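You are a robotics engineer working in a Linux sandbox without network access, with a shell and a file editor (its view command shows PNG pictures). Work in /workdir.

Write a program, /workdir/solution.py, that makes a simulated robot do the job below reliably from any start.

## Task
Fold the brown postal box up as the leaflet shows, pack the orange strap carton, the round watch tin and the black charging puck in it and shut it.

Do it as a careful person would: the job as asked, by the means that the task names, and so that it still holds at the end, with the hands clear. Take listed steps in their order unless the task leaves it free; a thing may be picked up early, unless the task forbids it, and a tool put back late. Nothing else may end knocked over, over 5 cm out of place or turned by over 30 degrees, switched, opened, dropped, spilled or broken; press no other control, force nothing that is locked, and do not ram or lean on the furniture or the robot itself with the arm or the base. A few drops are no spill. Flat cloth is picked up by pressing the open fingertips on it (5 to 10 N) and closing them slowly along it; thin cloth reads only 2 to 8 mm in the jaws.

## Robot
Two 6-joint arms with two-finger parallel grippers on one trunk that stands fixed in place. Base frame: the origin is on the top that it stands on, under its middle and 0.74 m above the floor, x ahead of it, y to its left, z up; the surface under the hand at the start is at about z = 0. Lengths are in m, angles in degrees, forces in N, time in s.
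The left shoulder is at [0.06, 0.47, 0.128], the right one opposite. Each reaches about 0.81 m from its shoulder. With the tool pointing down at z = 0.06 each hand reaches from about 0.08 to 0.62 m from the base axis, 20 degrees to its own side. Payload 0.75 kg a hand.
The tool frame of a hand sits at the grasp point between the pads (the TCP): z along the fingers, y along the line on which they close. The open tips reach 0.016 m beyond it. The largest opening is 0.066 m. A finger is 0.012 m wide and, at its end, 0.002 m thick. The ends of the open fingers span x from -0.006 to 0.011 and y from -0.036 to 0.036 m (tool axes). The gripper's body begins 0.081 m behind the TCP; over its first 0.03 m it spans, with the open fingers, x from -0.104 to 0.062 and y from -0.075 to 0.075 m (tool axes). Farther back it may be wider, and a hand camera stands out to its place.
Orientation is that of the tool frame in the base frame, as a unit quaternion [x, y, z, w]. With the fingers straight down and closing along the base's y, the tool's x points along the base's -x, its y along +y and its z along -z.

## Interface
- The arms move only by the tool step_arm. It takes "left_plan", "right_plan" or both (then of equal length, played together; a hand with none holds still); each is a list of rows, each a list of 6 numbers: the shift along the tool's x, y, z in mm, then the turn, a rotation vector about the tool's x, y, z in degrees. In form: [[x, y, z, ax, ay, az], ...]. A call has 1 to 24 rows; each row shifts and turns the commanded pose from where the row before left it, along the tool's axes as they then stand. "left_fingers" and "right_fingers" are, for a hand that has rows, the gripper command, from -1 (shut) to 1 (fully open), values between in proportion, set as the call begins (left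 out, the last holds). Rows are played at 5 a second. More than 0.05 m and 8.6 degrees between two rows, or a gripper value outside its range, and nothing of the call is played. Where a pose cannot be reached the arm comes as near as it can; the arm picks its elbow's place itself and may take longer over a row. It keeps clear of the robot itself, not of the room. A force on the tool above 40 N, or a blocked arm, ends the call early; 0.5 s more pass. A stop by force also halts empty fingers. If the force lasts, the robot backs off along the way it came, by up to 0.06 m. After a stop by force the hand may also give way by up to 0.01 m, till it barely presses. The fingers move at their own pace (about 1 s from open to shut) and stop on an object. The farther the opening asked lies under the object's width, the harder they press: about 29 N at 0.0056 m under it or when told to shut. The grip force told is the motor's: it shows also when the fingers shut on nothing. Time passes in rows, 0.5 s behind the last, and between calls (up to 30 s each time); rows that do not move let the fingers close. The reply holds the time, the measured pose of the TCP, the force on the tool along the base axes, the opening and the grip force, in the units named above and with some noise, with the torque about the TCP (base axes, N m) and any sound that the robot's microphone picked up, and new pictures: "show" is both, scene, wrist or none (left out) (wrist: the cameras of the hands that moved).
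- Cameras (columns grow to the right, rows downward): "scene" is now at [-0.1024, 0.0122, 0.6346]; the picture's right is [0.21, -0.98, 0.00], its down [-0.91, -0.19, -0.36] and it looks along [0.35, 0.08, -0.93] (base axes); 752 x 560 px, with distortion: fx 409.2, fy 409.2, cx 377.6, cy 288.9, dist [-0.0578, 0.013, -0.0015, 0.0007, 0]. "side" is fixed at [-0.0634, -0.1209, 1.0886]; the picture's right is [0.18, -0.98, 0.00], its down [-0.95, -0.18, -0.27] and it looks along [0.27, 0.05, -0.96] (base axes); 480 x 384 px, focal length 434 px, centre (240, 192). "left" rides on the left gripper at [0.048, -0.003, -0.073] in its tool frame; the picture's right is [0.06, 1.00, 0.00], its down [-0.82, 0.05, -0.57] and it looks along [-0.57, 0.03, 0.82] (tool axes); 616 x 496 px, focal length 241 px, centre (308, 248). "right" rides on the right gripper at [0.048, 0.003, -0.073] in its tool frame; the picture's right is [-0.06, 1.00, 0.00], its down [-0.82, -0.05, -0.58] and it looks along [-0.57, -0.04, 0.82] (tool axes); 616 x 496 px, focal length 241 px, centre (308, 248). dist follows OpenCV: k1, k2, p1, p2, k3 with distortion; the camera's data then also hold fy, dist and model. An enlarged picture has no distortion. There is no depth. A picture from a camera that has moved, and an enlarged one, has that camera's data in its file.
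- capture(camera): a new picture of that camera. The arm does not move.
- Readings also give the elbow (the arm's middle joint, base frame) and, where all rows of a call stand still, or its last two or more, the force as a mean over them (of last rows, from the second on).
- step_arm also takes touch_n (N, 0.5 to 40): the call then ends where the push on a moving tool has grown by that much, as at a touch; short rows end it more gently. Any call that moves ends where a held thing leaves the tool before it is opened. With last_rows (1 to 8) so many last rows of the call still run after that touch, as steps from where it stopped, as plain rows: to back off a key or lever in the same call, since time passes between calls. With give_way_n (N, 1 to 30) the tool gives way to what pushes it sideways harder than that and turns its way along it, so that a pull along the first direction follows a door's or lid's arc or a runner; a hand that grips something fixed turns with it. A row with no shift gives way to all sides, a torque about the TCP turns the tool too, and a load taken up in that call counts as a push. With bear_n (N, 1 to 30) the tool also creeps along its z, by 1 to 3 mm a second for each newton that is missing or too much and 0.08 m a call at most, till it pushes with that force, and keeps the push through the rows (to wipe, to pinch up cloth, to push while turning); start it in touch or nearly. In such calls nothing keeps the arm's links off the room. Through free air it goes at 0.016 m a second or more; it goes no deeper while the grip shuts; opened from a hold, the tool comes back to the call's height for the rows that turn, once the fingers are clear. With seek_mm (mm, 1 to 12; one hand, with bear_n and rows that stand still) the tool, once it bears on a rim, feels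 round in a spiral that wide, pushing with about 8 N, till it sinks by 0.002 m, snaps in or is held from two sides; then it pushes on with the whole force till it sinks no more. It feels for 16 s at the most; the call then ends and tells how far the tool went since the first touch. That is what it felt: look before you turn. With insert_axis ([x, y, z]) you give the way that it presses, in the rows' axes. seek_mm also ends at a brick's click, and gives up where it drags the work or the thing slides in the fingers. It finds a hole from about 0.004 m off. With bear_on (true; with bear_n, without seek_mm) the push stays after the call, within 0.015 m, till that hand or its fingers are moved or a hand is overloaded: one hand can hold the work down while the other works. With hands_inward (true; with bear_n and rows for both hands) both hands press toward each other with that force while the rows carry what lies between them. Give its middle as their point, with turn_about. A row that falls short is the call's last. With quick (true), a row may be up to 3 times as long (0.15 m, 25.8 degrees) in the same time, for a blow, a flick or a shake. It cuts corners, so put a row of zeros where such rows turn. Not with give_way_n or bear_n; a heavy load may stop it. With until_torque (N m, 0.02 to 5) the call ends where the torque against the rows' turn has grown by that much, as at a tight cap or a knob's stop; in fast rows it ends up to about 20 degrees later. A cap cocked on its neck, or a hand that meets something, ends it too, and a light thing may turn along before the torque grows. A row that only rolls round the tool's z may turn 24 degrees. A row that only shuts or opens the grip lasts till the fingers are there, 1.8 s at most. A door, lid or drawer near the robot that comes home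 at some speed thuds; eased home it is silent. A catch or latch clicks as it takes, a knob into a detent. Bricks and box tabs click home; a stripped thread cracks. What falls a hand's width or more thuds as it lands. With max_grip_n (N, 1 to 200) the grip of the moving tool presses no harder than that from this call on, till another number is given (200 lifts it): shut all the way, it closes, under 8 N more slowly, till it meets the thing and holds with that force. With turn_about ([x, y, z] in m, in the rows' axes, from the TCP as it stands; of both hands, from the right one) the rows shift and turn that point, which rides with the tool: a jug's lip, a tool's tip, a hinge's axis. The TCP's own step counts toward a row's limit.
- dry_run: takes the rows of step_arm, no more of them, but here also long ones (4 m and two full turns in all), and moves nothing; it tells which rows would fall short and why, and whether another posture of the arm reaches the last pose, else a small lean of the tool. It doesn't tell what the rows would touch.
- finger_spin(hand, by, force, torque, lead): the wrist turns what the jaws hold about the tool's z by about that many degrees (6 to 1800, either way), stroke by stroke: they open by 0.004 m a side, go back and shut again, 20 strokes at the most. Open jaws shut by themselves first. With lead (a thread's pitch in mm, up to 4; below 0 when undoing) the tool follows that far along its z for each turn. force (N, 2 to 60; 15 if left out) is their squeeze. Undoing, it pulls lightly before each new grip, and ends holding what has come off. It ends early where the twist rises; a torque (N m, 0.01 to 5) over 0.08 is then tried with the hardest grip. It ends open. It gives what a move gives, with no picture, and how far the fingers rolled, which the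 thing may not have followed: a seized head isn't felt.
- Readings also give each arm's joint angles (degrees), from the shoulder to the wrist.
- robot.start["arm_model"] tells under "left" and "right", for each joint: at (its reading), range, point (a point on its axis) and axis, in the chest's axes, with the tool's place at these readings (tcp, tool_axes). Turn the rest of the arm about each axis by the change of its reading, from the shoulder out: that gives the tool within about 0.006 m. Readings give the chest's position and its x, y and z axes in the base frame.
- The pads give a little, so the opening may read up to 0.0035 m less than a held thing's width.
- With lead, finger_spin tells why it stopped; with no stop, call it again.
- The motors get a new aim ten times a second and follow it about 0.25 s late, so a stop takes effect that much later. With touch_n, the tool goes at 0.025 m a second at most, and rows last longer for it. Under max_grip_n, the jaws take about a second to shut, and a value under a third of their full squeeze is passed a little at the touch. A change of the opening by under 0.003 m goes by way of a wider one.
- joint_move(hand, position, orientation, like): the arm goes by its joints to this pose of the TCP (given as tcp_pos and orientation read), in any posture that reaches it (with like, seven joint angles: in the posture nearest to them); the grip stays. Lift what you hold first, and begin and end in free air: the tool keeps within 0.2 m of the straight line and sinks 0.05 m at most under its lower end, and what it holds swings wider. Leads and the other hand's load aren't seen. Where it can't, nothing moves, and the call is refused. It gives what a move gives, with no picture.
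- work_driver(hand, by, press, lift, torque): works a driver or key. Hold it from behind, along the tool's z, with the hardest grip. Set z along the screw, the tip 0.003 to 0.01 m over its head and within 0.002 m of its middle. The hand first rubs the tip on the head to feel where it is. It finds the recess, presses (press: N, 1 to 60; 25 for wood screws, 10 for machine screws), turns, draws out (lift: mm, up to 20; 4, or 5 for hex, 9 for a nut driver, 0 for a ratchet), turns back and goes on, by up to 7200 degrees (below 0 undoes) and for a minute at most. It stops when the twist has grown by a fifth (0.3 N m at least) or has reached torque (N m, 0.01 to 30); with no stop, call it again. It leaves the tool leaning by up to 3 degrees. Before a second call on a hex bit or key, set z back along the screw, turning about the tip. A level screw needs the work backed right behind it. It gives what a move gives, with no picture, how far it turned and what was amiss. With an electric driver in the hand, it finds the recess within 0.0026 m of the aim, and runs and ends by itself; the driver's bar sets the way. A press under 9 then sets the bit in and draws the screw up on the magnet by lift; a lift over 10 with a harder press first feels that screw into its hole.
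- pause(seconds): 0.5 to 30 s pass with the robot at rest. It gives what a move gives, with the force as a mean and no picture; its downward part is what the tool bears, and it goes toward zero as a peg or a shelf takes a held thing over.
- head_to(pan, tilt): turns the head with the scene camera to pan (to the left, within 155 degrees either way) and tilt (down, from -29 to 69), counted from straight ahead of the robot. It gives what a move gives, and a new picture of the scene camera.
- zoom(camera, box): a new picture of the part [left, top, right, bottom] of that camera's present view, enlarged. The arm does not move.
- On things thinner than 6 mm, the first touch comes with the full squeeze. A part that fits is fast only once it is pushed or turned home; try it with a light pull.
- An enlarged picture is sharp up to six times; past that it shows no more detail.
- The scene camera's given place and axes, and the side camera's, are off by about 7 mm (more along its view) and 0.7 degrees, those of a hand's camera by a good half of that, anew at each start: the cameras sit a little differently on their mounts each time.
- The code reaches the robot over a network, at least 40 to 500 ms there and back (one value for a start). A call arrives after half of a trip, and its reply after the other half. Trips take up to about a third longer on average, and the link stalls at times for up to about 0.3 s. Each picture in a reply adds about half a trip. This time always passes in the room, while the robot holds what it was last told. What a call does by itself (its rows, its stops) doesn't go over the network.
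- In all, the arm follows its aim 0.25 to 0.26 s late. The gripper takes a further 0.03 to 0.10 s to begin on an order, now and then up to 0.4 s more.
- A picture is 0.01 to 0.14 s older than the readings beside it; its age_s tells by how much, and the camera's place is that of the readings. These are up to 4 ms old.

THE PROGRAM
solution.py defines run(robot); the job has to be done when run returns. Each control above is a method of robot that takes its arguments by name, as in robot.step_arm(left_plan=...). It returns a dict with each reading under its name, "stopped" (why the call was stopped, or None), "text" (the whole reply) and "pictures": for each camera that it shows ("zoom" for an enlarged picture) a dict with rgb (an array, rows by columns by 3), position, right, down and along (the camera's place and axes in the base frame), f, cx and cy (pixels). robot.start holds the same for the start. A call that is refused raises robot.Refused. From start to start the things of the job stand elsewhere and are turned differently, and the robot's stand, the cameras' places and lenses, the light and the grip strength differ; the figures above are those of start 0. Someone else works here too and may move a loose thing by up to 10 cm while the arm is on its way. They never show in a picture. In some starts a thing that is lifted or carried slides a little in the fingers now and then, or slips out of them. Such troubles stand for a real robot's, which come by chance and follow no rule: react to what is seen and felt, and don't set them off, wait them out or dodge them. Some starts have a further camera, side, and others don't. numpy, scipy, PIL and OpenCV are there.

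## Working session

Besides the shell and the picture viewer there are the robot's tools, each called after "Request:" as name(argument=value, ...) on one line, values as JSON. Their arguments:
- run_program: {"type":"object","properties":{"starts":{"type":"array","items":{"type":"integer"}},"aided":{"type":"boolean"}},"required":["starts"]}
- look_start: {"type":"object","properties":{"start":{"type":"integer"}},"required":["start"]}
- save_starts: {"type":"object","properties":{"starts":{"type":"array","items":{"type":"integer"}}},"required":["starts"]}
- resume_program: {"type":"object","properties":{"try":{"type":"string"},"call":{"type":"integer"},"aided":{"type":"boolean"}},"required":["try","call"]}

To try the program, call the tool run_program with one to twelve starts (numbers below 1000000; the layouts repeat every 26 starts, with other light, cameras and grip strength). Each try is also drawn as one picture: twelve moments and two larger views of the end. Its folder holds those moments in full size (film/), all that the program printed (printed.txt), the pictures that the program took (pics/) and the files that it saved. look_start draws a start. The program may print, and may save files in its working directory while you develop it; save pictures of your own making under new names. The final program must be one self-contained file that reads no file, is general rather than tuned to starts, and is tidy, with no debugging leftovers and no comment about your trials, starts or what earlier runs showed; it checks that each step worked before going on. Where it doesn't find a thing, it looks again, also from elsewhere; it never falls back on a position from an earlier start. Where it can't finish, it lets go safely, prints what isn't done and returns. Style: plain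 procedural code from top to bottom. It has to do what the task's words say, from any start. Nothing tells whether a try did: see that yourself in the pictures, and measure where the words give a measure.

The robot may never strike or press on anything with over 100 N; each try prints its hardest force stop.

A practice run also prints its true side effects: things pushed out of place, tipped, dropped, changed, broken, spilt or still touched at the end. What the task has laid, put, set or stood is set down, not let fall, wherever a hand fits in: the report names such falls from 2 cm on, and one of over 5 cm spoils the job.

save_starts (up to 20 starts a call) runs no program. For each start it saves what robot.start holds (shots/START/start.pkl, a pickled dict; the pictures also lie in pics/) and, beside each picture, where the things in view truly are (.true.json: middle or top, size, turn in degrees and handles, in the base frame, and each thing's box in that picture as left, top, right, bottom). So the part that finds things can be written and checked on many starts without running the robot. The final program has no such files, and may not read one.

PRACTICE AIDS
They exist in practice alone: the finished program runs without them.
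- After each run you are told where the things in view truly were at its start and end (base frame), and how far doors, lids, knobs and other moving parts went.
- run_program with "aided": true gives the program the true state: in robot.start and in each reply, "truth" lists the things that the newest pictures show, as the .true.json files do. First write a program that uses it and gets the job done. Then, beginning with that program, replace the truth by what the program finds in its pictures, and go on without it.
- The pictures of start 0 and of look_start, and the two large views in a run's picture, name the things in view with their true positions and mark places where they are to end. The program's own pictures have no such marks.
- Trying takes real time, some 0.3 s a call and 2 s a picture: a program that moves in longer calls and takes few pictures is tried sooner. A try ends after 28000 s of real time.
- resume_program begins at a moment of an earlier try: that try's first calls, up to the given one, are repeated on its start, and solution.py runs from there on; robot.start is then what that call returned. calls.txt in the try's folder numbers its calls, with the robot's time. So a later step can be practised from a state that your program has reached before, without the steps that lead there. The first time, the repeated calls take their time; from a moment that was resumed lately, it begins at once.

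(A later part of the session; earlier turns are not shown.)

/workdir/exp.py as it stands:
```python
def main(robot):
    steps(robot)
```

```bash
cd /workdir && sed -n 1130,1497p solution.py
```

```text
def top_face(name, yaw, cell):
    """A pattern of the good's top in the top view, and the mask within which it counts."""
    half = (GOODS[name].length / 2 + 7) // cell
    reach = np.arange(-half, half + 1) * cell
    x, y = np.moveaxis(np.stack(np.meshgrid(reach, reach, indexing='ij'), -1) @ Rz(yaw)[:2, :2], -1, 0)
    if name in RINGS:
        radii, *colours = np.transpose(RINGS[name])
        pattern = shade_and_redness(np.dstack([np.interp(np.hypot(x, y), radii, colour) for colour in colours]))
        mask = np.hypot(x, y) < radii[-1]
    else:
        outside = np.maximum(abs(x) - GOODS[name].length / 2, abs(y) - GOODS[name].width / 2)
        pattern, mask = np.interp(outside, (-1.5, 1.5), (1, 0)), outside < 6
    return pattern.astype(np.float32), mask.astype(np.float32)


def match_good(name, picture, camera, middle, reach, cell, yaws):
    """The best match for a good's top within reach of that point: its score, x, y and yaw."""
    xs, ys = (np.arange(m - r, m + r, cell) for m, r in zip(middle, np.add(reach, GOODS[name].length / 2 + 7)))
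    view = top_view(picture, camera, xs, ys, THICK + GOODS[name].height)
    if name in RINGS:
        feature = shade_and_redness(cv2.GaussianBlur(view, (0, 0), 1 / cell))
    else:
        orange = view[..., 0] / 255 * np.clip(2.7 - 6 * (view[..., 2] + 8) / (view[..., 0] + 8), 0, 1)
        feature = cv2.morphologyEx(orange, cv2.MORPH_CLOSE, np.ones((2 * int(6 / cell) + 1,) * 2))
    feature[::2] += .08  # a ripple, so that plain ground matches nothing
    best = (0, *middle, 0)
    for yaw in [0] if name in RINGS else yaws:
        pattern, mask = top_face(name, yaw, cell)
        score = np.nan_to_num(cv2.matchTemplate(feature, pattern, cv2.TM_CCOEFF_NORMED, mask=mask))
        i, j = np.unravel_index(score.argmax(), score.shape)
        best = max(best, (score[i, j], xs[i + len(mask) // 2], ys[j + len(mask) // 2], yaw))
    return best


def locate(name, picture, camera, middle=(200, 0), reach=(260, 520)):
    """The good's pose in the base frame, or None."""
    _, x, y, yaw = match_good(name, picture, camera, middle, reach, 2, range(0, 180, 6))
    score, x, y, yaw = match_good(name, picture, camera, (x, y), (5, 5), .5, np.arange(yaw - 5, yaw + 6))
    return flat_pose(x, y, yaw) if score > GOODS[name].least else None


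def hand_view(hand):
    return W.robot.capture(camera=hand)['pictures'][hand], true_pose(hand) @ W.arm[hand].mount


def find_goods(wanted):
    """The poses of the goods that the head camera shows; a wanted one is also looked for with the hands' cameras."""
    picture = W.robot.capture(camera='scene')['pictures']['scene']
    goods = {name: locate(name, picture, W.head) for name in GOODS}
    for name in wanted:
        for hand, x, y in (W.front, 150, 290), (W.front, 260, 170), (W.back, 150, 290):
            if goods[name] is None:
                side = 1 if hand == 'left' else -1
                go({hand: [at([x, y * side, 230], aim(-60 * side, -25), frame=np.eye(4))]}, speed=30, spin=8, wait=1)
                goods[name] = locate(name, *hand_view(hand))
                rest(hand, rise=0)
        if goods[name] is None:
            raise Failed(f'the {name} was not found')
    return {name: good for name, good in goods.items() if good is not None}


# ---------------------------------------------------------------- packing

LEAN = -12        # the hand leans away from its camera's side, which keeps that off the robot
GRASP, CARRY = 7.5, 68  # height of the fingertips at a good, and on the way over the walls


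def cylinder(x, y, radius, heights):
    return np.array([[x + radius * c, y + radius * s, z] for c, s in zip(*cos_sin(np.arange(0, 360, 10))) for z in heights])


def obstacles(others):
    """Points on the box's edges, the other goods, the robot's post and the arm's own base."""
    points = [apply(W.box @ folded(name, W.angle), rim[0]) for name, rim in EDGES]
    for name, good in others.items():
        size = GOODS[name]
        points += [cylinder(*apply(good, X * along)[:2], size.width / 2, [THICK + size.height])
                   for along in np.linspace(-.5, .5, 7) * (size.length - size.width)]
    return np.vstack(points + [cylinder(0, 0, 55, range(0, 300, 10)), cylinder(*W.shoulder[W.front][:2], 75, range(20, 200, 10))])


def room(goal, width, points):
    """How far the hand at that waypoint keeps from the points."""
    x, y, z = apply(inv(goal.T), points).T
    depth = TIP[2] - z
    fingers = np.max([-depth, abs(x - TIP[0]) - 5 - .17 * depth, .85 * (abs(y) - width / 2 - 2 - .62 * depth), depth - 97], 0)
    body = np.max([81 - depth, x - 62, np.maximum(-104 - x, np.minimum(-35 - x, 101 - depth)), abs(y) - 55], 0)
    return min(fingers.min(), body.min())


def over(good, grasp, height, force=(0, 0, 0)):
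    """The fingertips at that height over a good, so that the leaning fingers cross the place of the grasp."""
    R = aim(grasp.azimuth, LEAN)
    spot = good[:3, 3] + Rz(grasp.azimuth) @ X * grasp.along
    return at(spot + height * Z + R[:, 2] * [7, 7, 0], R, TIP, force, np.eye(4))


def grasps(name, good, others):
    """The ways to take the good: the hand's azimuth, its place along the good and its opening; the best first."""
    ahead, points, width = -45 * W.side, obstacles(others), GOODS[name].width
    turns = range(-110, 111, 20) if name in RINGS else [wrap(yaw_of(good) + half - ahead) for half in (0, 180)]
    options = [SimpleNamespace(azimuth=ahead + t, along=along, width=min(width + spare, OPEN)) for t in turns if abs(t) < 115
               for along in ([0] if name in RINGS else [0, -20, 20, -33, 33]) for spare in (16, 9)]
    return sorted(options, key=lambda g: abs(g.azimuth - ahead) / 50 + abs(g.along) / 12 - g.width / 1.5
                  - min(room(over(good, g, GRASP), g.width, points), 8))


def holds(name):
    return -6 < opening(W.front) - GOODS[name].width < 3 and W.reply[W.front + '_finger_force'] > 8


def pick_up(name, good, grasp):
    """Hover over a good, look at it again from close by, and grip it. Returns its pose."""
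    hand = W.front
    go({hand: [over(good, grasp, 130), over(good, grasp, 55)]}, speed=25, spin=8, grip={hand: grasp.width}, wait=1)
    seen = locate(name, *hand_view(hand), good[:2, 3], (14, 14))
    swing = 0 if seen is None else wrap(2 * (yaw_of(seen) - yaw_of(good))) / 2
    if seen is None or abs(swing) > 15 or np.linalg.norm(seen[:2, 3] - good[:2, 3]) > 12:
        raise Failed(f'the {name} has been moved')
    grasp.azimuth += swing
    go({hand: [over(seen, grasp, 32)]}, speed=8)
    settle(hand)
    go({hand: [over(seen, grasp, GRASP)]}, speed=5, wait=1)
    if miss(hand)[2] > 5:
        raise Failed(f'the fingers did not get down beside the {name}')
    set_grip(hand, 0)
    go({hand: [over(seen, grasp, 38)]}, speed=8)
    if not holds(name):
        raise Failed(f'the {name} was not gripped')
    return seen


def set_down(name, place, grasp):
    """Lower the held good onto its place, let go of it, and rise."""
    hand = W.front
    go({hand: [over(place, grasp, CARRY)]}, speed=15)
    settle(hand)
    go({hand: [over(place, grasp, 30)]}, speed=7)
    settle(hand, within=1.5)
    go({hand: [over(place, grasp, GRASP - 1, -2 * Z)]}, speed=4, wait=1)
    if miss(hand)[2] > 11:
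        raise Failed(f'the {name} did not get down to its place')
    go({hand: [over(place, grasp, GRASP - 1)]}, grip={hand: min(GOODS[name].width + 10, OPEN)}, wait=3)
    go({hand: [over(place, grasp, 45)]}, speed=8)
    rest(hand)


def place_for(name):
    """Where the good belongs, and the hand's azimuth there: the carton lengthwise in the middle, a round good on each side."""
    place = W.box @ flat_pose(GOODS[name].place * W.side, 5 if name in RINGS else 0, 90)
    return place, wrap(yaw_of(W.box) + (90 + 90 * W.side if name in RINGS else 90))


def is_inside(name, good, margin):
    size, T = GOODS[name], inv(W.box) @ good
    reach = [size.width / 2] * 2 if name in RINGS else abs(T[:2, :2]) @ [size.length / 2, size.width / 2]
    return (abs(T[:2, 3]) + reach < np.add([73, 53], margin)).all()


def pack(name):
    """Put a good in its place in the box; one that was moved or has slipped is looked for anew."""
    for attempt in range(8):
        look()
        others, (place, turned) = find_goods([name]), place_for(name)
        good = others.pop(name)
        off = inv(W.box) @ good - inv(W.box) @ place
        if is_inside(name, good, 3) and (abs(off[0, 3]) < 4.5 or attempt > 3):
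            return
        options = grasps(name, good, others)
        grasp = options[attempt // 2 % len(options)]
        try:
            good = pick_up(name, good, grasp)
            way = place[:3, 3] - good[:3, 3]
            near = pose(way * max(0, 1 - 200 / np.linalg.norm(way))) @ good
            go({W.front: [over(near, grasp, 38), over(near, grasp, CARRY)]}, speed=15)
            set_down(name, place, SimpleNamespace(azimuth=turned, along=grasp.along))
        except Failed as trouble:
            print(f'Packing the {name} again: {trouble}')
            if holds(name):
                go({W.front: [shifted(W.front, Z * (CARRY - apply(true_pose(W.front), TIP)[2]))]}, speed=8)
                set_down(name, good, grasp)
            let_go()
    raise Failed(f'the {name} could not be packed')


def pack_goods():
    for _ in range(2):
        for name in GOODS:
            pack(name)
        look()
        if all(is_inside(name, good, 5) for name, good in find_goods(GOODS).items()):
            return
    raise Failed('the goods do not all lie in the box')


# ---------------------------------------------------------------- shutting

def on_lid(back, lid, push, radius=88, tilt=45):
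    """A waypoint with the fingertips on the lid's outer face, or, while the lid is low, the fingers under its end."""
    frame, R = folded('lid', {'back': back, 'lid': lid}), Ry(-15 * W.side) @ aim(away(W.back), tilt)
    if back + lid < 100 - tilt:
        under = 133 - radius
        return at(apply(frame, (0, 253.5, 0)), R, (-1.6 - .17 * under, 0, 16 - under), frame[:3, 2] * push)
    corner = CORNER if back + lid > 180 - tilt else (-1.6, 0, 16)
    return at(apply(frame, (0, 119.5 + radius, 0)), R, corner, frame[:3, 2] * push)


def on_ridge(tilt, height=0, force=(0, 0, 0), y=-67.5):
    return at((0, y, 51 + height), Ry(-15 * W.side) @ aim(away(W.front), tilt, 180), (-1.6, 0, 16), force)


def shut_lid():
    """One hand swings the lid over; the other holds the front wall, and its fingers guide the flap in like a shoehorn."""
    hand, holder = W.back, W.front
    back, lid = W.angle['back'], W.angle['lid']
    start = on_lid(back - 7, lid, 0)
    above, behind, beside = (SimpleNamespace(T=pose(W.box[:3, 1] * y + z * Z) @ start.T, point=start.point, force=start.force)
                             for y, z in ((42, 95), (30, 25), (12, 0)))
    go({hand: [above], holder: [on_ridge(45, 90), on_ridge(45, 10)]}, speed=25, spin=8, grip={hand: 0, holder: 0})
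    settle(holder)
    go({holder: [on_ridge(45), on_ridge(45, 0, -23 * Z), on_ridge(45, 0, 5 * Y - 23 * Z)]}, speed=4)
    go({hand: [behind, beside]})
    go({hand: [start] + [on_lid(b, lid, 2.5) for b in np.linspace(back, 89, 9)]}, speed=12)
    go({hand: [on_lid(89, a, 4) for a in np.linspace(lid, 35, 5)]}, speed=10)
    for a, radius in (44, 75), (52, 62), (60, 55):
        go({hand: [on_lid(89, a, 6, radius)]}, speed=4)
    for tilt, a, push in (45, 62, 9), (35, 61, 13), (25, 60, 13), (12, 62, 13), (12, 68, 15), (12, 74, 15):
        go({holder: [on_ridge(tilt, 0, 6 * Y - 20 * Z)], hand: [on_lid(89, a, push, 55)]}, speed=3, spin=3)
    go({hand: [on_lid(89, 78, 7, 55)]}, speed=3)
    go({holder: [on_ridge(12, 0, -6 * Z), on_ridge(15, 2, y=-72), on_ridge(25, 15, y=-90)]}, speed=4)
    rest(holder)
    for push in range(20):
        go({hand: [on_lid(89, 90, push, 55)]}, speed=2)
        if miss(hand)[2] < .3:
            break
    play({hand: [[0.] * 6] * 40})
    lift_off(hand)


# ---------------------------------------------------------------- the job, step by step

def bring(name, least, ranges, step, tries=3):
    """Repeat a step, which is told the attempt's number, until the head camera shows the panel at that angle."""
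    for attempt in range(tries):
        if W.angle[name] >= least:
            return
        try:
            step(attempt)
        except Stopped as trouble:
            print('Letting go to try again:', trouble)
            let_go()
        look(ranges)
    if W.angle[name] < least:
        raise Failed(f'the panel {name} stays at {W.angle[name]:.0f} degrees')


def prepare():
    calibrate()
    W.side = 1 if W.box[1, 1] < 0 else -1
    W.front, W.back = HANDS[::W.side]
    W.angle = {name: 0 for name in HINGES}


def fold_sides():
    """The far wall first, with the blank close to the robot; then the near one, with the blank clear of the post."""
    for side, x, swing, along in (-W.side, 135, 0, 0), (W.side, 188, -3, -32 * W.side):
        name = 'side', side

        def step(attempt):
            slide_box(box_place(x, -82, swing), -145, 16 if attempt else 9)
            if W.angle[name] < 20:
                pry_up(W.back, name, along, attempt)
            else:
                crease(W.back, name, 138, along)
        bring(name, 76, {name: (0, 95)}, step, 8)


def fold_ears(end, hand, holder, spot, tilt):
    names = [(end + ' ear', side) for side in (-W.side, W.side)]

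    def step(_):
        hold(holder, spot, tilt)
        for name in names:
            if W.angle[name] < 76:
                twist_ear(hand, name, 148)
        rest(hand)
        lift_off(holder)
    for name in names:
        bring(name, 76, {name: (0, 98) for name in names}, step)


def fold_front_ears():
    fold_ears('front', W.front, W.back, (0, 130, THICK), 25)


def fold_front_wall():
    def lift_edge(attempt):
        slide_box(box_place(185, -86, -2), -20, 20)
        pry_up(W.back, 'inner', 0, attempt, most=42, inside=4.5)
    bring('inner', 29, {'inner': (0, 70)}, lift_edge, 6)
    bring('front', 30, {'front': (0, 70)}, lambda _: raise_front())


def fold_inner_wall():
    bring('top', 45, {'front': (0, 60), 'top': (0, 85)}, lambda _: curl_top())
    bring('front', 80, {'front': (0, 92)}, lambda _: roll_in())
    seat_tabs()


def fold_back_ears():
    fold_ears('back', W.back, W.front, (0, -68, 52), 42)


def fold_back_wall():
    def lift_edge(attempt):
        carry_box(box_place(162, 14), 16 if attempt else 9)
        pry_up(W.back, 'flap', 0, attempt, press=21)
    bring('flap', 20, {'flap': (0, 70)}, lift_edge, 5)
    bring('back', 25, {'back': (0, 60), 'lid': (-5, 25), 'flap': (-5, 40)}, lambda _: raise_back())


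def fold_wings_and_flap():
    names = [('wing', side) for side in (-W.side, W.side)]
    carry_box(box_place(153, 14), 9)
    for name in names:
        def step(attempt):
            hold(W.front, (-30 * W.side, 4, THICK), 23)
            twist_wing(name[1], 160 + 3 * attempt)
            rest(W.back)
            lift_off(W.front)
        bring(name, 83, {name: (0, 95), 'back': (20, 50), 'flap': (-25, 20)}, step)
    bring('flap', 55, {'back': (10, 55), 'lid': (-5, 20), 'flap': (-10, 85)}, lambda _: twist_flap(120))


def shut_box():
    def step(_):
        carry_box(box_place(160, 14), 20)
        shut_lid()
    bring('lid', 84, {'back': (20, 90), 'lid': (0, 93)}, step)


STEPS = [('find the flat box', prepare), ('fold up the side walls', fold_sides), ('turn in the front ears', fold_front_ears),
         ('raise the front wall', fold_front_wall), ('roll in the inner wall', fold_inner_wall),
         ('turn in the back ears', fold_back_ears), ('raise the back wall', fold_back_wall),
         ("fold the lid's wings and flap", fold_wings_and_flap), ('pack the goods', pack_goods), ('shut the lid', shut_box)]


def do(step):
    """After a stop that the step itself could not deal with, let go and take it up once more."""
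    try:
        step()
    except Stopped as trouble:
        print('Letting go to try again:', trouble)
        let_go()
        step()


def run(robot):
    done = 0
    try:
        wake(robot)
        for _, step in STEPS:
            do(step)
            done += 1
        print('The box is folded, packed and shut.')
    except (Failed, robot.Refused) as trouble:
        print(f'Stopped, as {trouble}. Not done:', ', '.join(what for what, _ in STEPS[done:]))
        let_go()
```

```bash
cd /workdir && cat build.py && ls src && tail -c 200 src/3*.py | cat -A | tail -5; python3 - <<'E'
import ast,builtins,symtable
src=open('solution.py').read()
t=symtable.symtable(src,'s','exec')
top={s.get_name() for s in t.get_symbols() if s.is_assigned() or s.is_imported() or s.is_namespace()}
used=set()
def walk(t):
    for s in t.get_symbols():
        if s.is_referenced() and (s.is_global() or t.get_type()=='module'):
            used.add(s.get_name())
    for c in t.get_children(): walk(c)
walk(t)
print('undefined',[u for u in used if u not in top and not hasattr(builtins,u)])
print('unused',[u for u in top if u not in used])
E
```

```text
"""build.py exp.py [state.pkl]  -> solution.py (dev);  build.py final -> clean"""
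import sys,glob,base64,zlib,pickle
src=''.join(open(f).read() for f in sorted(glob.glob('src/*.py')))
if sys.argv[1]=='final': out=src.rstrip()+'\n'
else:
    st={}
    import re,os
    for f in sys.argv[2:]:
        raw=open(f,'rb').read(); n=pickle.loads(raw)[0]
        t=float(re.search(r'call %d t (\S+)'%n,''.join(l for l in open(os.path.dirname(f)+'/log.txt') if l.startswith('== mark')))[1])
        st[t]=base64.b64encode(zlib.compress(raw)).decode(); print(f,'resume call',n,t)
    out=src+open('dev/hooks.py').read()+f'\nSTATE={st!r}\n'+open(sys.argv[1]).read()+'\ndef run(robot): dev_run(robot,main)\n'
compile(out,'s','exec'); open('solution.py','w').write(out)
10_core.py
20_calib.py
30_box.py
40_fold.py
50_pack.py
60_shut.py
70_run.py
        if share > least:$
            W.box, W.angle = box, angles$
            if moved < 25:$
                return$
    raise Failed('the box does not look as it should')$
undefined []
unused ['run', 's', 'outline', '_']
```

```bash
cd /workdir && head -c 120 src/40_fold.py | cat -A | head -3; printf '\n' >> src/30_box.py; python3 build.py final && grep -n -B3 '^# ------' solution.py | grep -v '^--$' | awk -F'[-:]' '{print}' | cut -c1-90 | head -70; cp solution.py bak/solution_final_1.py
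```

```text
$
# ---------------------------------------------------------------- folding$
$
26-    """The robot ended a move early."""
27-
28-
29:# ---------------------------------------------------------------- geometry
89-    return (angle + 180) % 360 - 180
90-
91-
92:# ---------------------------------------------------------------- the arms' model
163-    return W.reply[hand + '_width'] * 1000
164-
165-
166:# ---------------------------------------------------------------- moving
310-        resync(hand)
311-
312-
313:# ---------------------------------------------------------------- cameras
362-    return cv2.remap(picture['rgb'], uv[..., 0], uv[..., 1], cv2.INTER_LINEAR).astype(
363-
364-
365:# ---------------------------------------------------------------- the flat blank, and
539-    raise Failed('the arms could not be calibrated on the flat box')
540-
541-
542:# ---------------------------------------------------------------- the box's model
595-    return -apply(inv(HINGES[name]), outline)[:, 0].min()
596-
597-
598:# ---------------------------------------------------------------- following the box w
734-    raise Failed('the box does not look as it should')
735-
736-
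737:# ---------------------------------------------------------------- folding
1111-    lift_off(W.front)
1112-
1113-
1114:# ---------------------------------------------------------------- finding the goods
1189-    return {name: good for name, good in goods.items() if good is not None}
1190-
1191-
1192:# ---------------------------------------------------------------- packing
1323-    raise Failed('the goods do not all lie in the box')
1324-
1325-
1326:# ---------------------------------------------------------------- shutting
1367-    lift_off(hand)
1368-
1369-
1370:# ---------------------------------------------------------------- the job, step by s
```

Request:
run_program(starts=[100,101,102,103,104,105,106,107,108,109,110,111], aided=false)

```text
start 100: the program ran to its end; ended at 1117 s after 522 calls; force stops 0; side effects: none; picture: runs/066_start100/film.png
truly, at the start (base frame, m): brown postal box middle [0.169, -0.034, 0.002], turned 172.0 degrees; orange strap carton middle [0.156, 0.303, 0.013], turned 98.0 degrees; brown postal box inside top [0.169, -0.036, 0.003], turned 172.0 degrees; round watch tin middle [0.08, 0.296, 0.014], turned 95.0 degrees; black charging puck middle [0.228, 0.309, 0.013], turned 95.0 degrees; brown postal box left lid wing middle [0.241, -0.236, 0.002], turned to 0.0 degrees (shut 90.0, open 0.0); brown postal box lid flap middle [0.13, -0.303, 0.002], turned to 0.0 degrees (shut 90.0, open 0.0); goods tray middle [0.156, 0.303, 0.006], turned 95.0 degrees; brown postal box left back ear middle [0.265, -0.144, 0.002], turned to 0.0 degrees (shut 90.0, open 0.0); brown postal box lid middle [0.143, -0.218, 0.002], turned to 0.0 degrees (shut 90.0, open 0.0)
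truly, at the end (base frame, m): brown postal box middle [0.151, 0.014, 0.002], turned -179.0 degrees; orange strap carton middle [0.146, 0.013, 0.012], turned 91.0 degrees; brown postal box inside top [0.151, 0.012, 0.003], turned -179.0 degrees; round watch tin middle [0.193, 0.007, 0.013], turned 150.0 degrees; black charging puck middle [0.105, 0.007, 0.012], turned 150.0 degrees; goods tray middle [0.156, 0.303, 0.006], turned 95.0 degrees; brown postal box wall top middle [0.15, 0.082, 0.05], turned to 90.3 degrees (shut 90.0, open 0.0); brown postal box left front ear middle [0.208, 0.083, 0.026], turned to 89.6 degrees (shut 90.0, open 0.0); brown postal box front wall middle [0.15, 0.085, 0.026], turned to 89.4 degrees (shut 90.0, open 0.0); brown postal box inner wall middle [0.151, 0.078, 0.026], turned to 88.8 degrees (shut 90.0, open 0.0); brown postal box lid flap middle [0.151, 0.074, 0.026], turned to 85.4 degrees (shut 90.0, open 0.0); brown postal box right front ear middle [0.093, 0.081, 0.026], turned to 89.6 degrees (shut 90.0, open 0.0); brown postal box left back ear middle [0.212, -0.054, 0.026], turned to 89.4 degrees (shut 90.0, open 0.0); brown postal box back wall middle [0.152, -0.059, 0.026], turned to 87.5 degrees (shut 90.0, open 0.0); brown postal box right back ear middle [0.093, -0.056, 0.025], turned to 89.4 degrees (shut 90.0, open 0.0); brown postal box left side middle [0.238, 0.015, 0.026], turned to 89.5 degrees (shut 90.0, open 0.0)
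truly, parts that move: brown postal box left lid wing turns from 90 (shut) to 0 (open) degrees: 0 at the start, 0 to 151 on the way, 89.3 at the end; brown postal box lid flap turns from 90 (shut) to 0 (open) degrees: 0 at the start, -45.8 to 119 on the way, 85.4 at the end; brown postal box left back ear turns from 90 (shut) to 0 (open) degrees: 0 at the start, -4.6 to 147.4 on the way, 89.4 at the end; brown postal box lid turns from 90 (shut) to 0 (open) degrees: 0 at the start, -7.7 to 94.3 on the way, 94.3 at the end; brown postal box right lid wing turns from 90 (shut) to 0 (open) degrees: 0 at the start, 0 to 151.8 on the way, 89.8 at the end; brown postal box back wall turns from 90 (shut) to 0 (open) degrees: -0 at the start, -1.1 to 90.5 on the way, 87.5 at the end; brown postal box inner wall turns from 90 (shut) to 0 (open) degrees: 0 at the start, -0.3 to 108.7 on the way, 88.8 at the end; brown postal box wall top turns from 90 (shut) to 0 (open) degrees: -0 at the start, -0.3 to 95.2 on the way, 90.3 at the end
The box is folded, packed and shut.

start 101: the program ran to its end; ended at 1202 s after 491 calls; force stops 0; side effects: none; picture: runs/066_start101/film.png
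truly, at the start (base frame, m): brown postal box middle [0.201, -0.112, 0.002], turned -170.0 degrees; orange strap carton middle [0.278, 0.338, 0.013], turned 28.0 degrees; brown postal box inside top [0.202, -0.113, 0.003], turned -170.0 degrees; round watch tin middle [0.246, 0.406, 0.014], turned 25.0 degrees; black charging puck middle [0.308, 0.272, 0.013], turned 25.0 degrees; brown postal box lid flap middle [0.251, -0.379, 0.002], turned to 0.0 degrees (shut 90.0, open 0.0); goods tray middle [0.278, 0.338, 0.006], turned 25.0 degrees; brown postal box left lid wing middle [0.334, -0.279, 0.002], turned to 0.0 degrees (shut 90.0, open 0.0); brown postal box lid middle [0.235, -0.295, 0.002], turned to 0.0 degrees (shut 90.0, open 0.0); brown postal box left back ear middle [0.327, -0.185, 0.002], turned to 0.0 degrees (shut 90.0, open 0.0); brown postal box right lid wing middle [0.137, -0.316, 0.002], turned to 0.0 degrees (shut 90.0, open 0.0); brown postal box back wall middle [0.219, -0.206, 0.002], turned to -0.0 degrees (shut 90.0, open 0.0); brown postal box right back ear middle [0.11, -0.225, 0.002], turned to 0.0 degrees (shut 90.0, open 0.0); postal box leaflet middle [0.441, -0.057, 0.133], turned -82.0 degrees; brown postal box left side middle [0.31, -0.091, 0.002], turned to 0.0 degrees (shut 90.0, open 0.0)
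truly, at the end (base frame, m): brown postal box middle [0.149, 0.015, 0.002], turned 179.0 degrees; orange strap carton middle [0.143, 0.016, 0.012], turned -91.0 degrees; brown postal box inside top [0.149, 0.013, 0.003], turned 179.0 degrees; round watch tin middle [0.19, 0.01, 0.013], turned 79.0 degrees; black charging puck middle [0.103, 0.011, 0.012], turned 80.0 degrees; goods tray middle [0.278, 0.337, 0.006], turned 25.0 degrees; brown postal box wall top middle [0.15, 0.083, 0.05], turned to 87.2 degrees (shut 90.0, open 0.0); brown postal box left front ear middle [0.207, 0.082, 0.026], turned to 89.6 degrees (shut 90.0, open 0.0); brown postal box front wall middle [0.15, 0.087, 0.026], turned to 89.4 degrees (shut 90.0, open 0.0); brown postal box inner wall middle [0.15, 0.079, 0.026], turned to 92.0 degrees (shut 90.0, open 0.0); brown postal box lid flap middle [0.15, 0.075, 0.023], turned to 84.4 degrees (shut 90.0, open 0.0); brown postal box left back ear middle [0.208, -0.054, 0.026], turned to 89.5 degrees (shut 90.0, open 0.0); brown postal box right front ear middle [0.093, 0.084, 0.026], turned to 89.6 degrees (shut 90.0, open 0.0); brown postal box back wall middle [0.149, -0.058, 0.026], turned to 87.5 degrees (shut 90.0, open 0.0); postal box leaflet middle [0.441, -0.057, 0.133], turned -82.0 degrees; brown postal box right back ear middle [0.089, -0.053, 0.026], turned to 89.4 degrees (shut 90.0, open 0.0)
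truly, parts that move: brown postal box lid flap turns from 90 (shut) to 0 (open) degrees: 0 at the start, -45.2 to 118.7 on the way, 84.4 at the end; brown postal box left lid wing turns from 90 (shut) to 0 (open) degrees: 0 at the start, 0 to 152.1 on the way, 90 at the end; brown postal box lid turns from 90 (shut) to 0 (open) degrees: 0 at the start, -11.7 to 95.2 on the way, 95.2 at the end; brown postal box left back ear turns from 90 (shut) to 0 (open) degrees: 0 at the start, -5.7 to 147.5 on the way, 89.5 at the end; brown postal box right lid wing turns from 90 (shut) to 0 (open) degrees: 0 at the start, -0.2 to 148.4 on the way, 88 at the end; brown postal box back wall turns from 90 (shut) to 0 (open) degrees: -0 at the start, -2.2 to 90.5 on the way, 87.5 at the end; brown postal box right back ear turns from 90 (shut) to 0 (open) degrees: 0 at the start, -3.9 to 146.5 on the way, 89.4 at the end; brown postal box left side turns from 90 (shut) to 0 (open) degrees: 0 at the start, 0 to 138.5 on the way, 89.7 at the end
The box is folded, packed and shut.

start 102: the program ran to its end; ended at 1098 s after 536 calls; force stops 0; side effects: none; picture: runs/066_start102/film.png
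truly, at the start (base frame, m): brown postal box middle [0.202, -0.09, 0.002], turned 168.0 degrees; orange strap carton middle [0.289, 0.238, 0.013], turned 89.0 degrees; brown postal box inside top [0.202, -0.092, 0.003], turned 168.0 degrees; round watch tin middle [0.213, 0.243, 0.014], turned 86.0 degrees; black charging puck middle [0.361, 0.233, 0.013], turned 86.0 degrees; brown postal box left front ear middle [0.33, -0.018, 0.002], turned to -0.0 degrees (shut 90.0, open 0.0); brown postal box front wall middle [0.222, 0.004, 0.002], turned to -0.0 degrees (shut 90.0, open 0.0); brown postal box wall top middle [0.228, 0.03, 0.002], turned to -0.0 degrees (shut 90.0, open 0.0); brown postal box inner wall middle [0.233, 0.057, 0.002], turned to 0.0 degrees (shut 90.0, open 0.0); brown postal box left side middle [0.31, -0.113, 0.002], turned to 0.0 degrees (shut 90.0, open 0.0); postal box leaflet middle [0.474, -0.091, 0.133], turned -85.0 degrees; brown postal box right front ear middle [0.114, 0.029, 0.002], turned to -0.0 degrees (shut 90.0, open 0.0); brown postal box left back ear middle [0.29, -0.206, 0.002], turned to 0.0 degrees (shut 90.0, open 0.0); brown postal box back wall middle [0.182, -0.184, 0.002], turned to -0.0 degrees (shut 90.0, open 0.0); brown postal box right side middle [0.094, -0.067, 0.002], turned to 0.0 degrees (shut 90.0, open 0.0); goods tray middle [0.289, 0.238, 0.006], turned 86.0 degrees
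truly, at the end (base frame, m): brown postal box middle [0.16, 0.013, 0.002], turned 179.0 degrees; orange strap carton middle [0.154, 0.014, 0.012], turned 89.0 degrees; brown postal box inside top [0.16, 0.012, 0.003], turned 179.0 degrees; round watch tin middle [0.201, 0.007, 0.013], turned 141.0 degrees; black charging puck middle [0.115, 0.01, 0.012], turned 141.0 degrees; goods tray middle [0.289, 0.238, 0.006], turned 86.0 degrees; brown postal box wall top middle [0.161, 0.082, 0.05], turned to 88.3 degrees (shut 90.0, open 0.0); brown postal box left front ear middle [0.218, 0.081, 0.026], turned to 89.6 degrees (shut 90.0, open 0.0); brown postal box front wall middle [0.161, 0.085, 0.026], turned to 89.4 degrees (shut 90.0, open 0.0); brown postal box inner wall middle [0.161, 0.078, 0.026], turned to 90.9 degrees (shut 90.0, open 0.0); brown postal box lid flap middle [0.161, 0.073, 0.024], turned to 84.6 degrees (shut 90.0, open 0.0); brown postal box left back ear middle [0.219, -0.056, 0.026], turned to 89.4 degrees (shut 90.0, open 0.0); brown postal box right front ear middle [0.104, 0.082, 0.026], turned to 89.6 degrees (shut 90.0, open 0.0); brown postal box back wall middle [0.159, -0.059, 0.026], turned to 87.5 degrees (shut 90.0, open 0.0); postal box leaflet middle [0.477, -0.099, 0.133], turned -86.0 degrees; brown postal box right back ear middle [0.1, -0.054, 0.026], turned to 89.4 degrees (shut 90.0, open 0.0)
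truly, parts that move: brown postal box left front ear turns from 90 (shut) to 0 (open) degrees: -0 at the start, -5.7 to 146.3 on the way, 89.6 at the end; brown postal box front wall turns from 90 (shut) to 0 (open) degrees: -0 at the start, -0.3 to 90.5 on the way, 89.4 at the end; brown postal box wall top turns from 90 (shut) to 0 (open) degrees: -0 at the start, -1.3 to 94.9 on the way, 88.3 at the end; brown postal box inner wall turns from 90 (shut) to 0 (open) degrees: 0 at the start, -0.4 to 101.9 on the way, 90.9 at the end; brown postal box left side turns from 90 (shut) to 0 (open) degrees: 0 at the start, 0 to 138.6 on the way, 89.6 at the end; brown postal box right front ear turns from 90 (shut) to 0 (open) degrees: -0 at the start, -5.3 to 148 on the way, 89.6 at the end; brown postal box left back ear turns from 90 (shut) to 0 (open) degrees: 0 at the start, -5.9 to 147.3 on the way, 89.4 at the end; brown postal box back wall turns from 90 (shut) to 0 (open) degrees: -0 at the start, -2.3 to 90.5 on the way, 87.5 at the end
Packing the strap carton again: the strap carton has been moved
The box is folded, packed and shut.

start 103: the program ran to its end; ended at 1095 s after 503 calls; force stops 0; side effects: none; picture: runs/066_start103/film.png
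truly, at the start (base frame, m): brown postal box middle [0.166, -0.02, 0.002], turned -165.0 degrees; orange strap carton middle [0.276, 0.355, 0.013], turned -177.0 degrees; brown postal box inside top [0.166, -0.022, 0.003], turned -165.0 degrees; round watch tin middle [0.277, 0.279, 0.014], turned -180.0 degrees; black charging puck middle [0.276, 0.427, 0.013], turned -180.0 degrees; goods tray middle [0.276, 0.355, 0.006], turned -180.0 degrees; brown postal box lid flap middle [0.238, -0.283, 0.002], turned to 0.0 degrees (shut 90.0, open 0.0); brown postal box left lid wing middle [0.312, -0.176, 0.002], turned to 0.0 degrees (shut 90.0, open 0.0); brown postal box lid middle [0.215, -0.2, 0.002], turned to 0.0 degrees (shut 90.0, open 0.0); brown postal box left front ear middle [0.247, 0.103, 0.002], turned to -0.0 degrees (shut 90.0, open 0.0); brown postal box inner wall middle [0.126, 0.125, 0.002], turned to 0.0 degrees (shut 90.0, open 0.0); brown postal box right lid wing middle [0.119, -0.229, 0.002], turned to 0.0 degrees (shut 90.0, open 0.0); postal box leaflet middle [0.486, 0.041, 0.133], turned -92.0 degrees; brown postal box wall top middle [0.133, 0.099, 0.002], turned to -0.0 degrees (shut 90.0, open 0.0); brown postal box front wall middle [0.14, 0.072, 0.002], turned to -0.0 degrees (shut 90.0, open 0.0); brown postal box left back ear middle [0.298, -0.083, 0.002], turned to 0.0 degrees (shut 90.0, open 0.0)
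truly, at the end (base frame, m): brown postal box middle [0.151, 0.015, 0.002], turned -180.0 degrees; orange strap carton middle [0.145, 0.014, 0.012], turned 91.0 degrees; brown postal box inside top [0.151, 0.013, 0.003], turned -180.0 degrees; round watch tin middle [0.194, 0.011, 0.013], turned -124.0 degrees; black charging puck middle [0.101, 0.008, 0.012], turned -125.0 degrees; goods tray middle [0.276, 0.355, 0.006], turned -180.0 degrees; brown postal box wall top middle [0.151, 0.083, 0.05], turned to 87.1 degrees (shut 90.0, open 0.0); brown postal box left front ear middle [0.208, 0.084, 0.026], turned to 89.6 degrees (shut 90.0, open 0.0); brown postal box front wall middle [0.151, 0.087, 0.026], turned to 89.4 degrees (shut 90.0, open 0.0); brown postal box inner wall middle [0.151, 0.079, 0.026], turned to 92.0 degrees (shut 90.0, open 0.0); brown postal box lid flap middle [0.151, 0.075, 0.029], turned to 86.7 degrees (shut 90.0, open 0.0); brown postal box right front ear middle [0.093, 0.083, 0.026], turned to 89.6 degrees (shut 90.0, open 0.0); brown postal box left back ear middle [0.212, -0.053, 0.026], turned to 89.4 degrees (shut 90.0, open 0.0); brown postal box back wall middle [0.152, -0.058, 0.026], turned to 87.4 degrees (shut 90.0, open 0.0); brown postal box right back ear middle [0.092, -0.054, 0.026], turned to 89.4 degrees (shut 90.0, open 0.0); brown postal box left side middle [0.238, 0.015, 0.026], turned to 89.3 degrees (shut 90.0, open 0.0)
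truly, parts that move: brown postal box lid flap turns from 90 (shut) to 0 (open) degrees: 0 at the start, -45.8 to 119.1 on the way, 86.7 at the end; brown postal box left lid wing turns from 90 (shut) to 0 (open) degrees: 0 at the start, -0.1 to 152 on the way, 90 at the end; brown postal box lid turns from 90 (shut) to 0 (open) degrees: 0 at the start, -7.4 to 93 on the way, 93 at the end; brown postal box left front ear turns from 90 (shut) to 0 (open) degrees: -0 at the start, -5.5 to 147.4 on the way, 89.6 at the end; brown postal box inner wall turns from 90 (shut) to 0 (open) degrees: 0 at the start, -0.6 to 108.8 on the way, 92 at the end; brown postal box right lid wing turns from 90 (shut) to 0 (open) degrees: 0 at the start, 0 to 150.8 on the way, 89.3 at the end; brown postal box wall top turns from 90 (shut) to 0 (open) degrees: -0 at the start, -0.3 to 94.8 on the way, 87.1 at the end; brown postal box front wall turns from 90 (shut) to 0 (open) degrees: -0 at the start, -0.3 to 91.2 on the way, 89.4 at the end
The box is folded, packed and shut.

start 104: the program ran to its end; ended at 1125 s after 504 calls; force stops 0; side effects: none; picture: runs/066_start104/film.png
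truly, at the start (base frame, m): brown postal box middle [0.195, -0.045, 0.002], turned 164.0 degrees; orange strap carton middle [0.11, 0.253, 0.013], turned 111.0 degrees; brown postal box inside top [0.195, -0.047, 0.003], turned 164.0 degrees; round watch tin middle [0.038, 0.229, 0.014], turned 108.0 degrees; black charging puck middle [0.179, 0.275, 0.013], turned 108.0 degrees; brown postal box left lid wing middle [0.239, -0.254, 0.002], turned to 0.0 degrees (shut 90.0, open 0.0); brown postal box lid flap middle [0.12, -0.307, 0.002], turned to 0.0 degrees (shut 90.0, open 0.0); brown postal box left back ear middle [0.275, -0.167, 0.002], turned to 0.0 degrees (shut 90.0, open 0.0); brown postal box lid middle [0.144, -0.224, 0.002], turned to 0.0 degrees (shut 90.0, open 0.0); goods tray middle [0.11, 0.253, 0.006], turned 108.0 degrees; brown postal box back wall middle [0.169, -0.137, 0.002], turned to -0.0 degrees (shut 90.0, open 0.0)
truly, at the end (base frame, m): brown postal box middle [0.158, 0.013, 0.002], turned -180.0 degrees; orange strap carton middle [0.154, 0.013, 0.012], turned 91.0 degrees; brown postal box inside top [0.158, 0.012, 0.003], turned -180.0 degrees; round watch tin middle [0.2, 0.007, 0.013], turned 164.0 degrees; black charging puck middle [0.11, 0.007, 0.012], turned 164.0 degrees; goods tray middle [0.11, 0.253, 0.006], turned 108.0 degrees; brown postal box wall top middle [0.158, 0.082, 0.05], turned to 89.7 degrees (shut 90.0, open 0.0); brown postal box left front ear middle [0.216, 0.082, 0.026], turned to 89.6 degrees (shut 90.0, open 0.0); brown postal box front wall middle [0.158, 0.085, 0.026], turned to 89.4 degrees (shut 90.0, open 0.0); brown postal box inner wall middle [0.158, 0.078, 0.026], turned to 89.5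 degrees (shut 90.0, open 0.0); brown postal box lid flap middle [0.158, 0.074, 0.028], turned to 86.1 degrees (shut 90.0, open 0.0); brown postal box right front ear middle [0.101, 0.082, 0.025], turned to 89.6 degrees (shut 90.0, open 0.0); brown postal box left back ear middle [0.218, -0.055, 0.026], turned to 89.4 degrees (shut 90.0, open 0.0); brown postal box back wall middle [0.159, -0.059, 0.026], turned to 87.4 degrees (shut 90.0, open 0.0); brown postal box right back ear middle [0.099, -0.055, 0.025], turned to 89.4 degrees (shut 90.0, open 0.0); brown postal box left side middle [0.245, 0.014, 0.026], turned to 89.5 degrees (shut 90.0, open 0.0)
truly, parts that move: brown postal box left lid wing turns from 90 (shut) to 0 (open) degrees: 0 at the start, 0 to 150.9 on the way, 89.3 at the end; brown postal box lid flap turns from 90 (shut) to 0 (open) degrees: 0 at the start, -45.5 to 119.1 on the way, 86.1 at the end; brown postal box left back ear turns from 90 (shut) to 0 (open) degrees: 0 at the start, -5.9 to 146.8 on the way, 89.4 at the end; brown postal box lid turns from 90 (shut) to 0 (open) degrees: 0 at the start, -7.9 to 93.5 on the way, 93.5 at the end; brown postal box back wall turns from 90 (shut) to 0 (open) degrees: -0 at the start, -2.2 to 90.6 on the way, 87.4 at the end; brown postal box right lid wing turns from 90 (shut) to 0 (open) degrees: 0 at the start, 0 to 151.5 on the way, 89.6 at the end; brown postal box inner wall turns from 90 (shut) to 0 (open) degrees: 0 at the start, -0.5 to 103.4 on the way, 89.5 at the end; brown postal box wall top turns from 90 (shut) to 0 (open) degrees: -0 at the start, -0.3 to 93.8 on the way, 89.7 at the end
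The box is folded, packed and shut.

start 105: the program ran to its end; ended at 1069 s after 492 calls; force stops 0; side effects: none; picture: runs/066_start105/film.png
truly, at the start (base frame, m): brown postal box middle [0.219, -0.103, 0.002], turned -178.0 degrees; orange strap carton middle [0.136, 0.248, 0.013], turned -176.0 degrees; brown postal box inside top [0.219, -0.105, 0.003], turned -178.0 degrees; round watch tin middle [0.137, 0.172, 0.014], turned -179.0 degrees; black charging puck middle [0.134, 0.32, 0.013], turned -179.0 degrees; brown postal box left front ear middle [0.326, -0.002, 0.002], turned to -0.0 degrees (shut 90.0, open 0.0); postal box leaflet middle [0.465, 0.042, 0.133], turned -90.0 degrees; brown postal box front wall middle [0.215, -0.008, 0.002], turned to -0.0 degrees (shut 90.0, open 0.0); brown postal box wall top middle [0.214, 0.02, 0.002], turned to -0.0 degrees (shut 90.0, open 0.0); brown postal box inner wall middle [0.213, 0.047, 0.002], turned to 0.0 degrees (shut 90.0, open 0.0); brown postal box left side middle [0.33, -0.099, 0.002], turned to 0.0 degrees (shut 90.0, open 0.0); brown postal box right front ear middle [0.105, -0.01, 0.002], turned to -0.0 degrees (shut 90.0, open 0.0); brown postal box left back ear middle [0.333, -0.194, 0.002], turned to 0.0 degrees (shut 90.0, open 0.0); brown postal box back wall middle [0.223, -0.199, 0.002], turned to -0.0 degrees (shut 90.0, open 0.0); brown postal box right side middle [0.108, -0.108, 0.002], turned to 0.0 degrees (shut 90.0, open 0.0); brown postal box right back ear middle [0.112, -0.203, 0.002], turned to 0.0 degrees (shut 90.0, open 0.0)
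truly, at the end (base frame, m): brown postal box middle [0.161, 0.018, 0.002], turned -179.0 degrees; orange strap carton middle [0.155, 0.017, 0.012], turned 91.0 degrees; brown postal box inside top [0.161, 0.016, 0.003], turned -179.0 degrees; round watch tin middle [0.202, 0.011, 0.013], turned -123.0 degrees; black charging puck middle [0.115, 0.01, 0.012], turned -122.0 degrees; goods tray middle [0.135, 0.248, 0.006], turned -179.0 degrees; brown postal box wall top middle [0.161, 0.086, 0.049], turned to 92.0 degrees (shut 90.0, open 0.0); brown postal box left front ear middle [0.218, 0.087, 0.026], turned to 89.6 degrees (shut 90.0, open 0.0); brown postal box front wall middle [0.161, 0.09, 0.026], turned to 89.4 degrees (shut 90.0, open 0.0); brown postal box inner wall middle [0.161, 0.083, 0.026], turned to 87.2 degrees (shut 90.0, open 0.0); brown postal box lid flap middle [0.161, 0.078, 0.023], turned to 84.3 degrees (shut 90.0, open 0.0); brown postal box right front ear middle [0.103, 0.086, 0.026], turned to 89.6 degrees (shut 90.0, open 0.0); brown postal box left back ear middle [0.222, -0.05, 0.026], turned to 89.4 degrees (shut 90.0, open 0.0); brown postal box back wall middle [0.162, -0.055, 0.026], turned to 87.5 degrees (shut 90.0, open 0.0); brown postal box right back ear middle [0.102, -0.051, 0.026], turned to 89.4 degrees (shut 90.0, open 0.0); brown postal box left side middle [0.248, 0.019, 0.026], turned to 89.7 degrees (shut 90.0, open 0.0)
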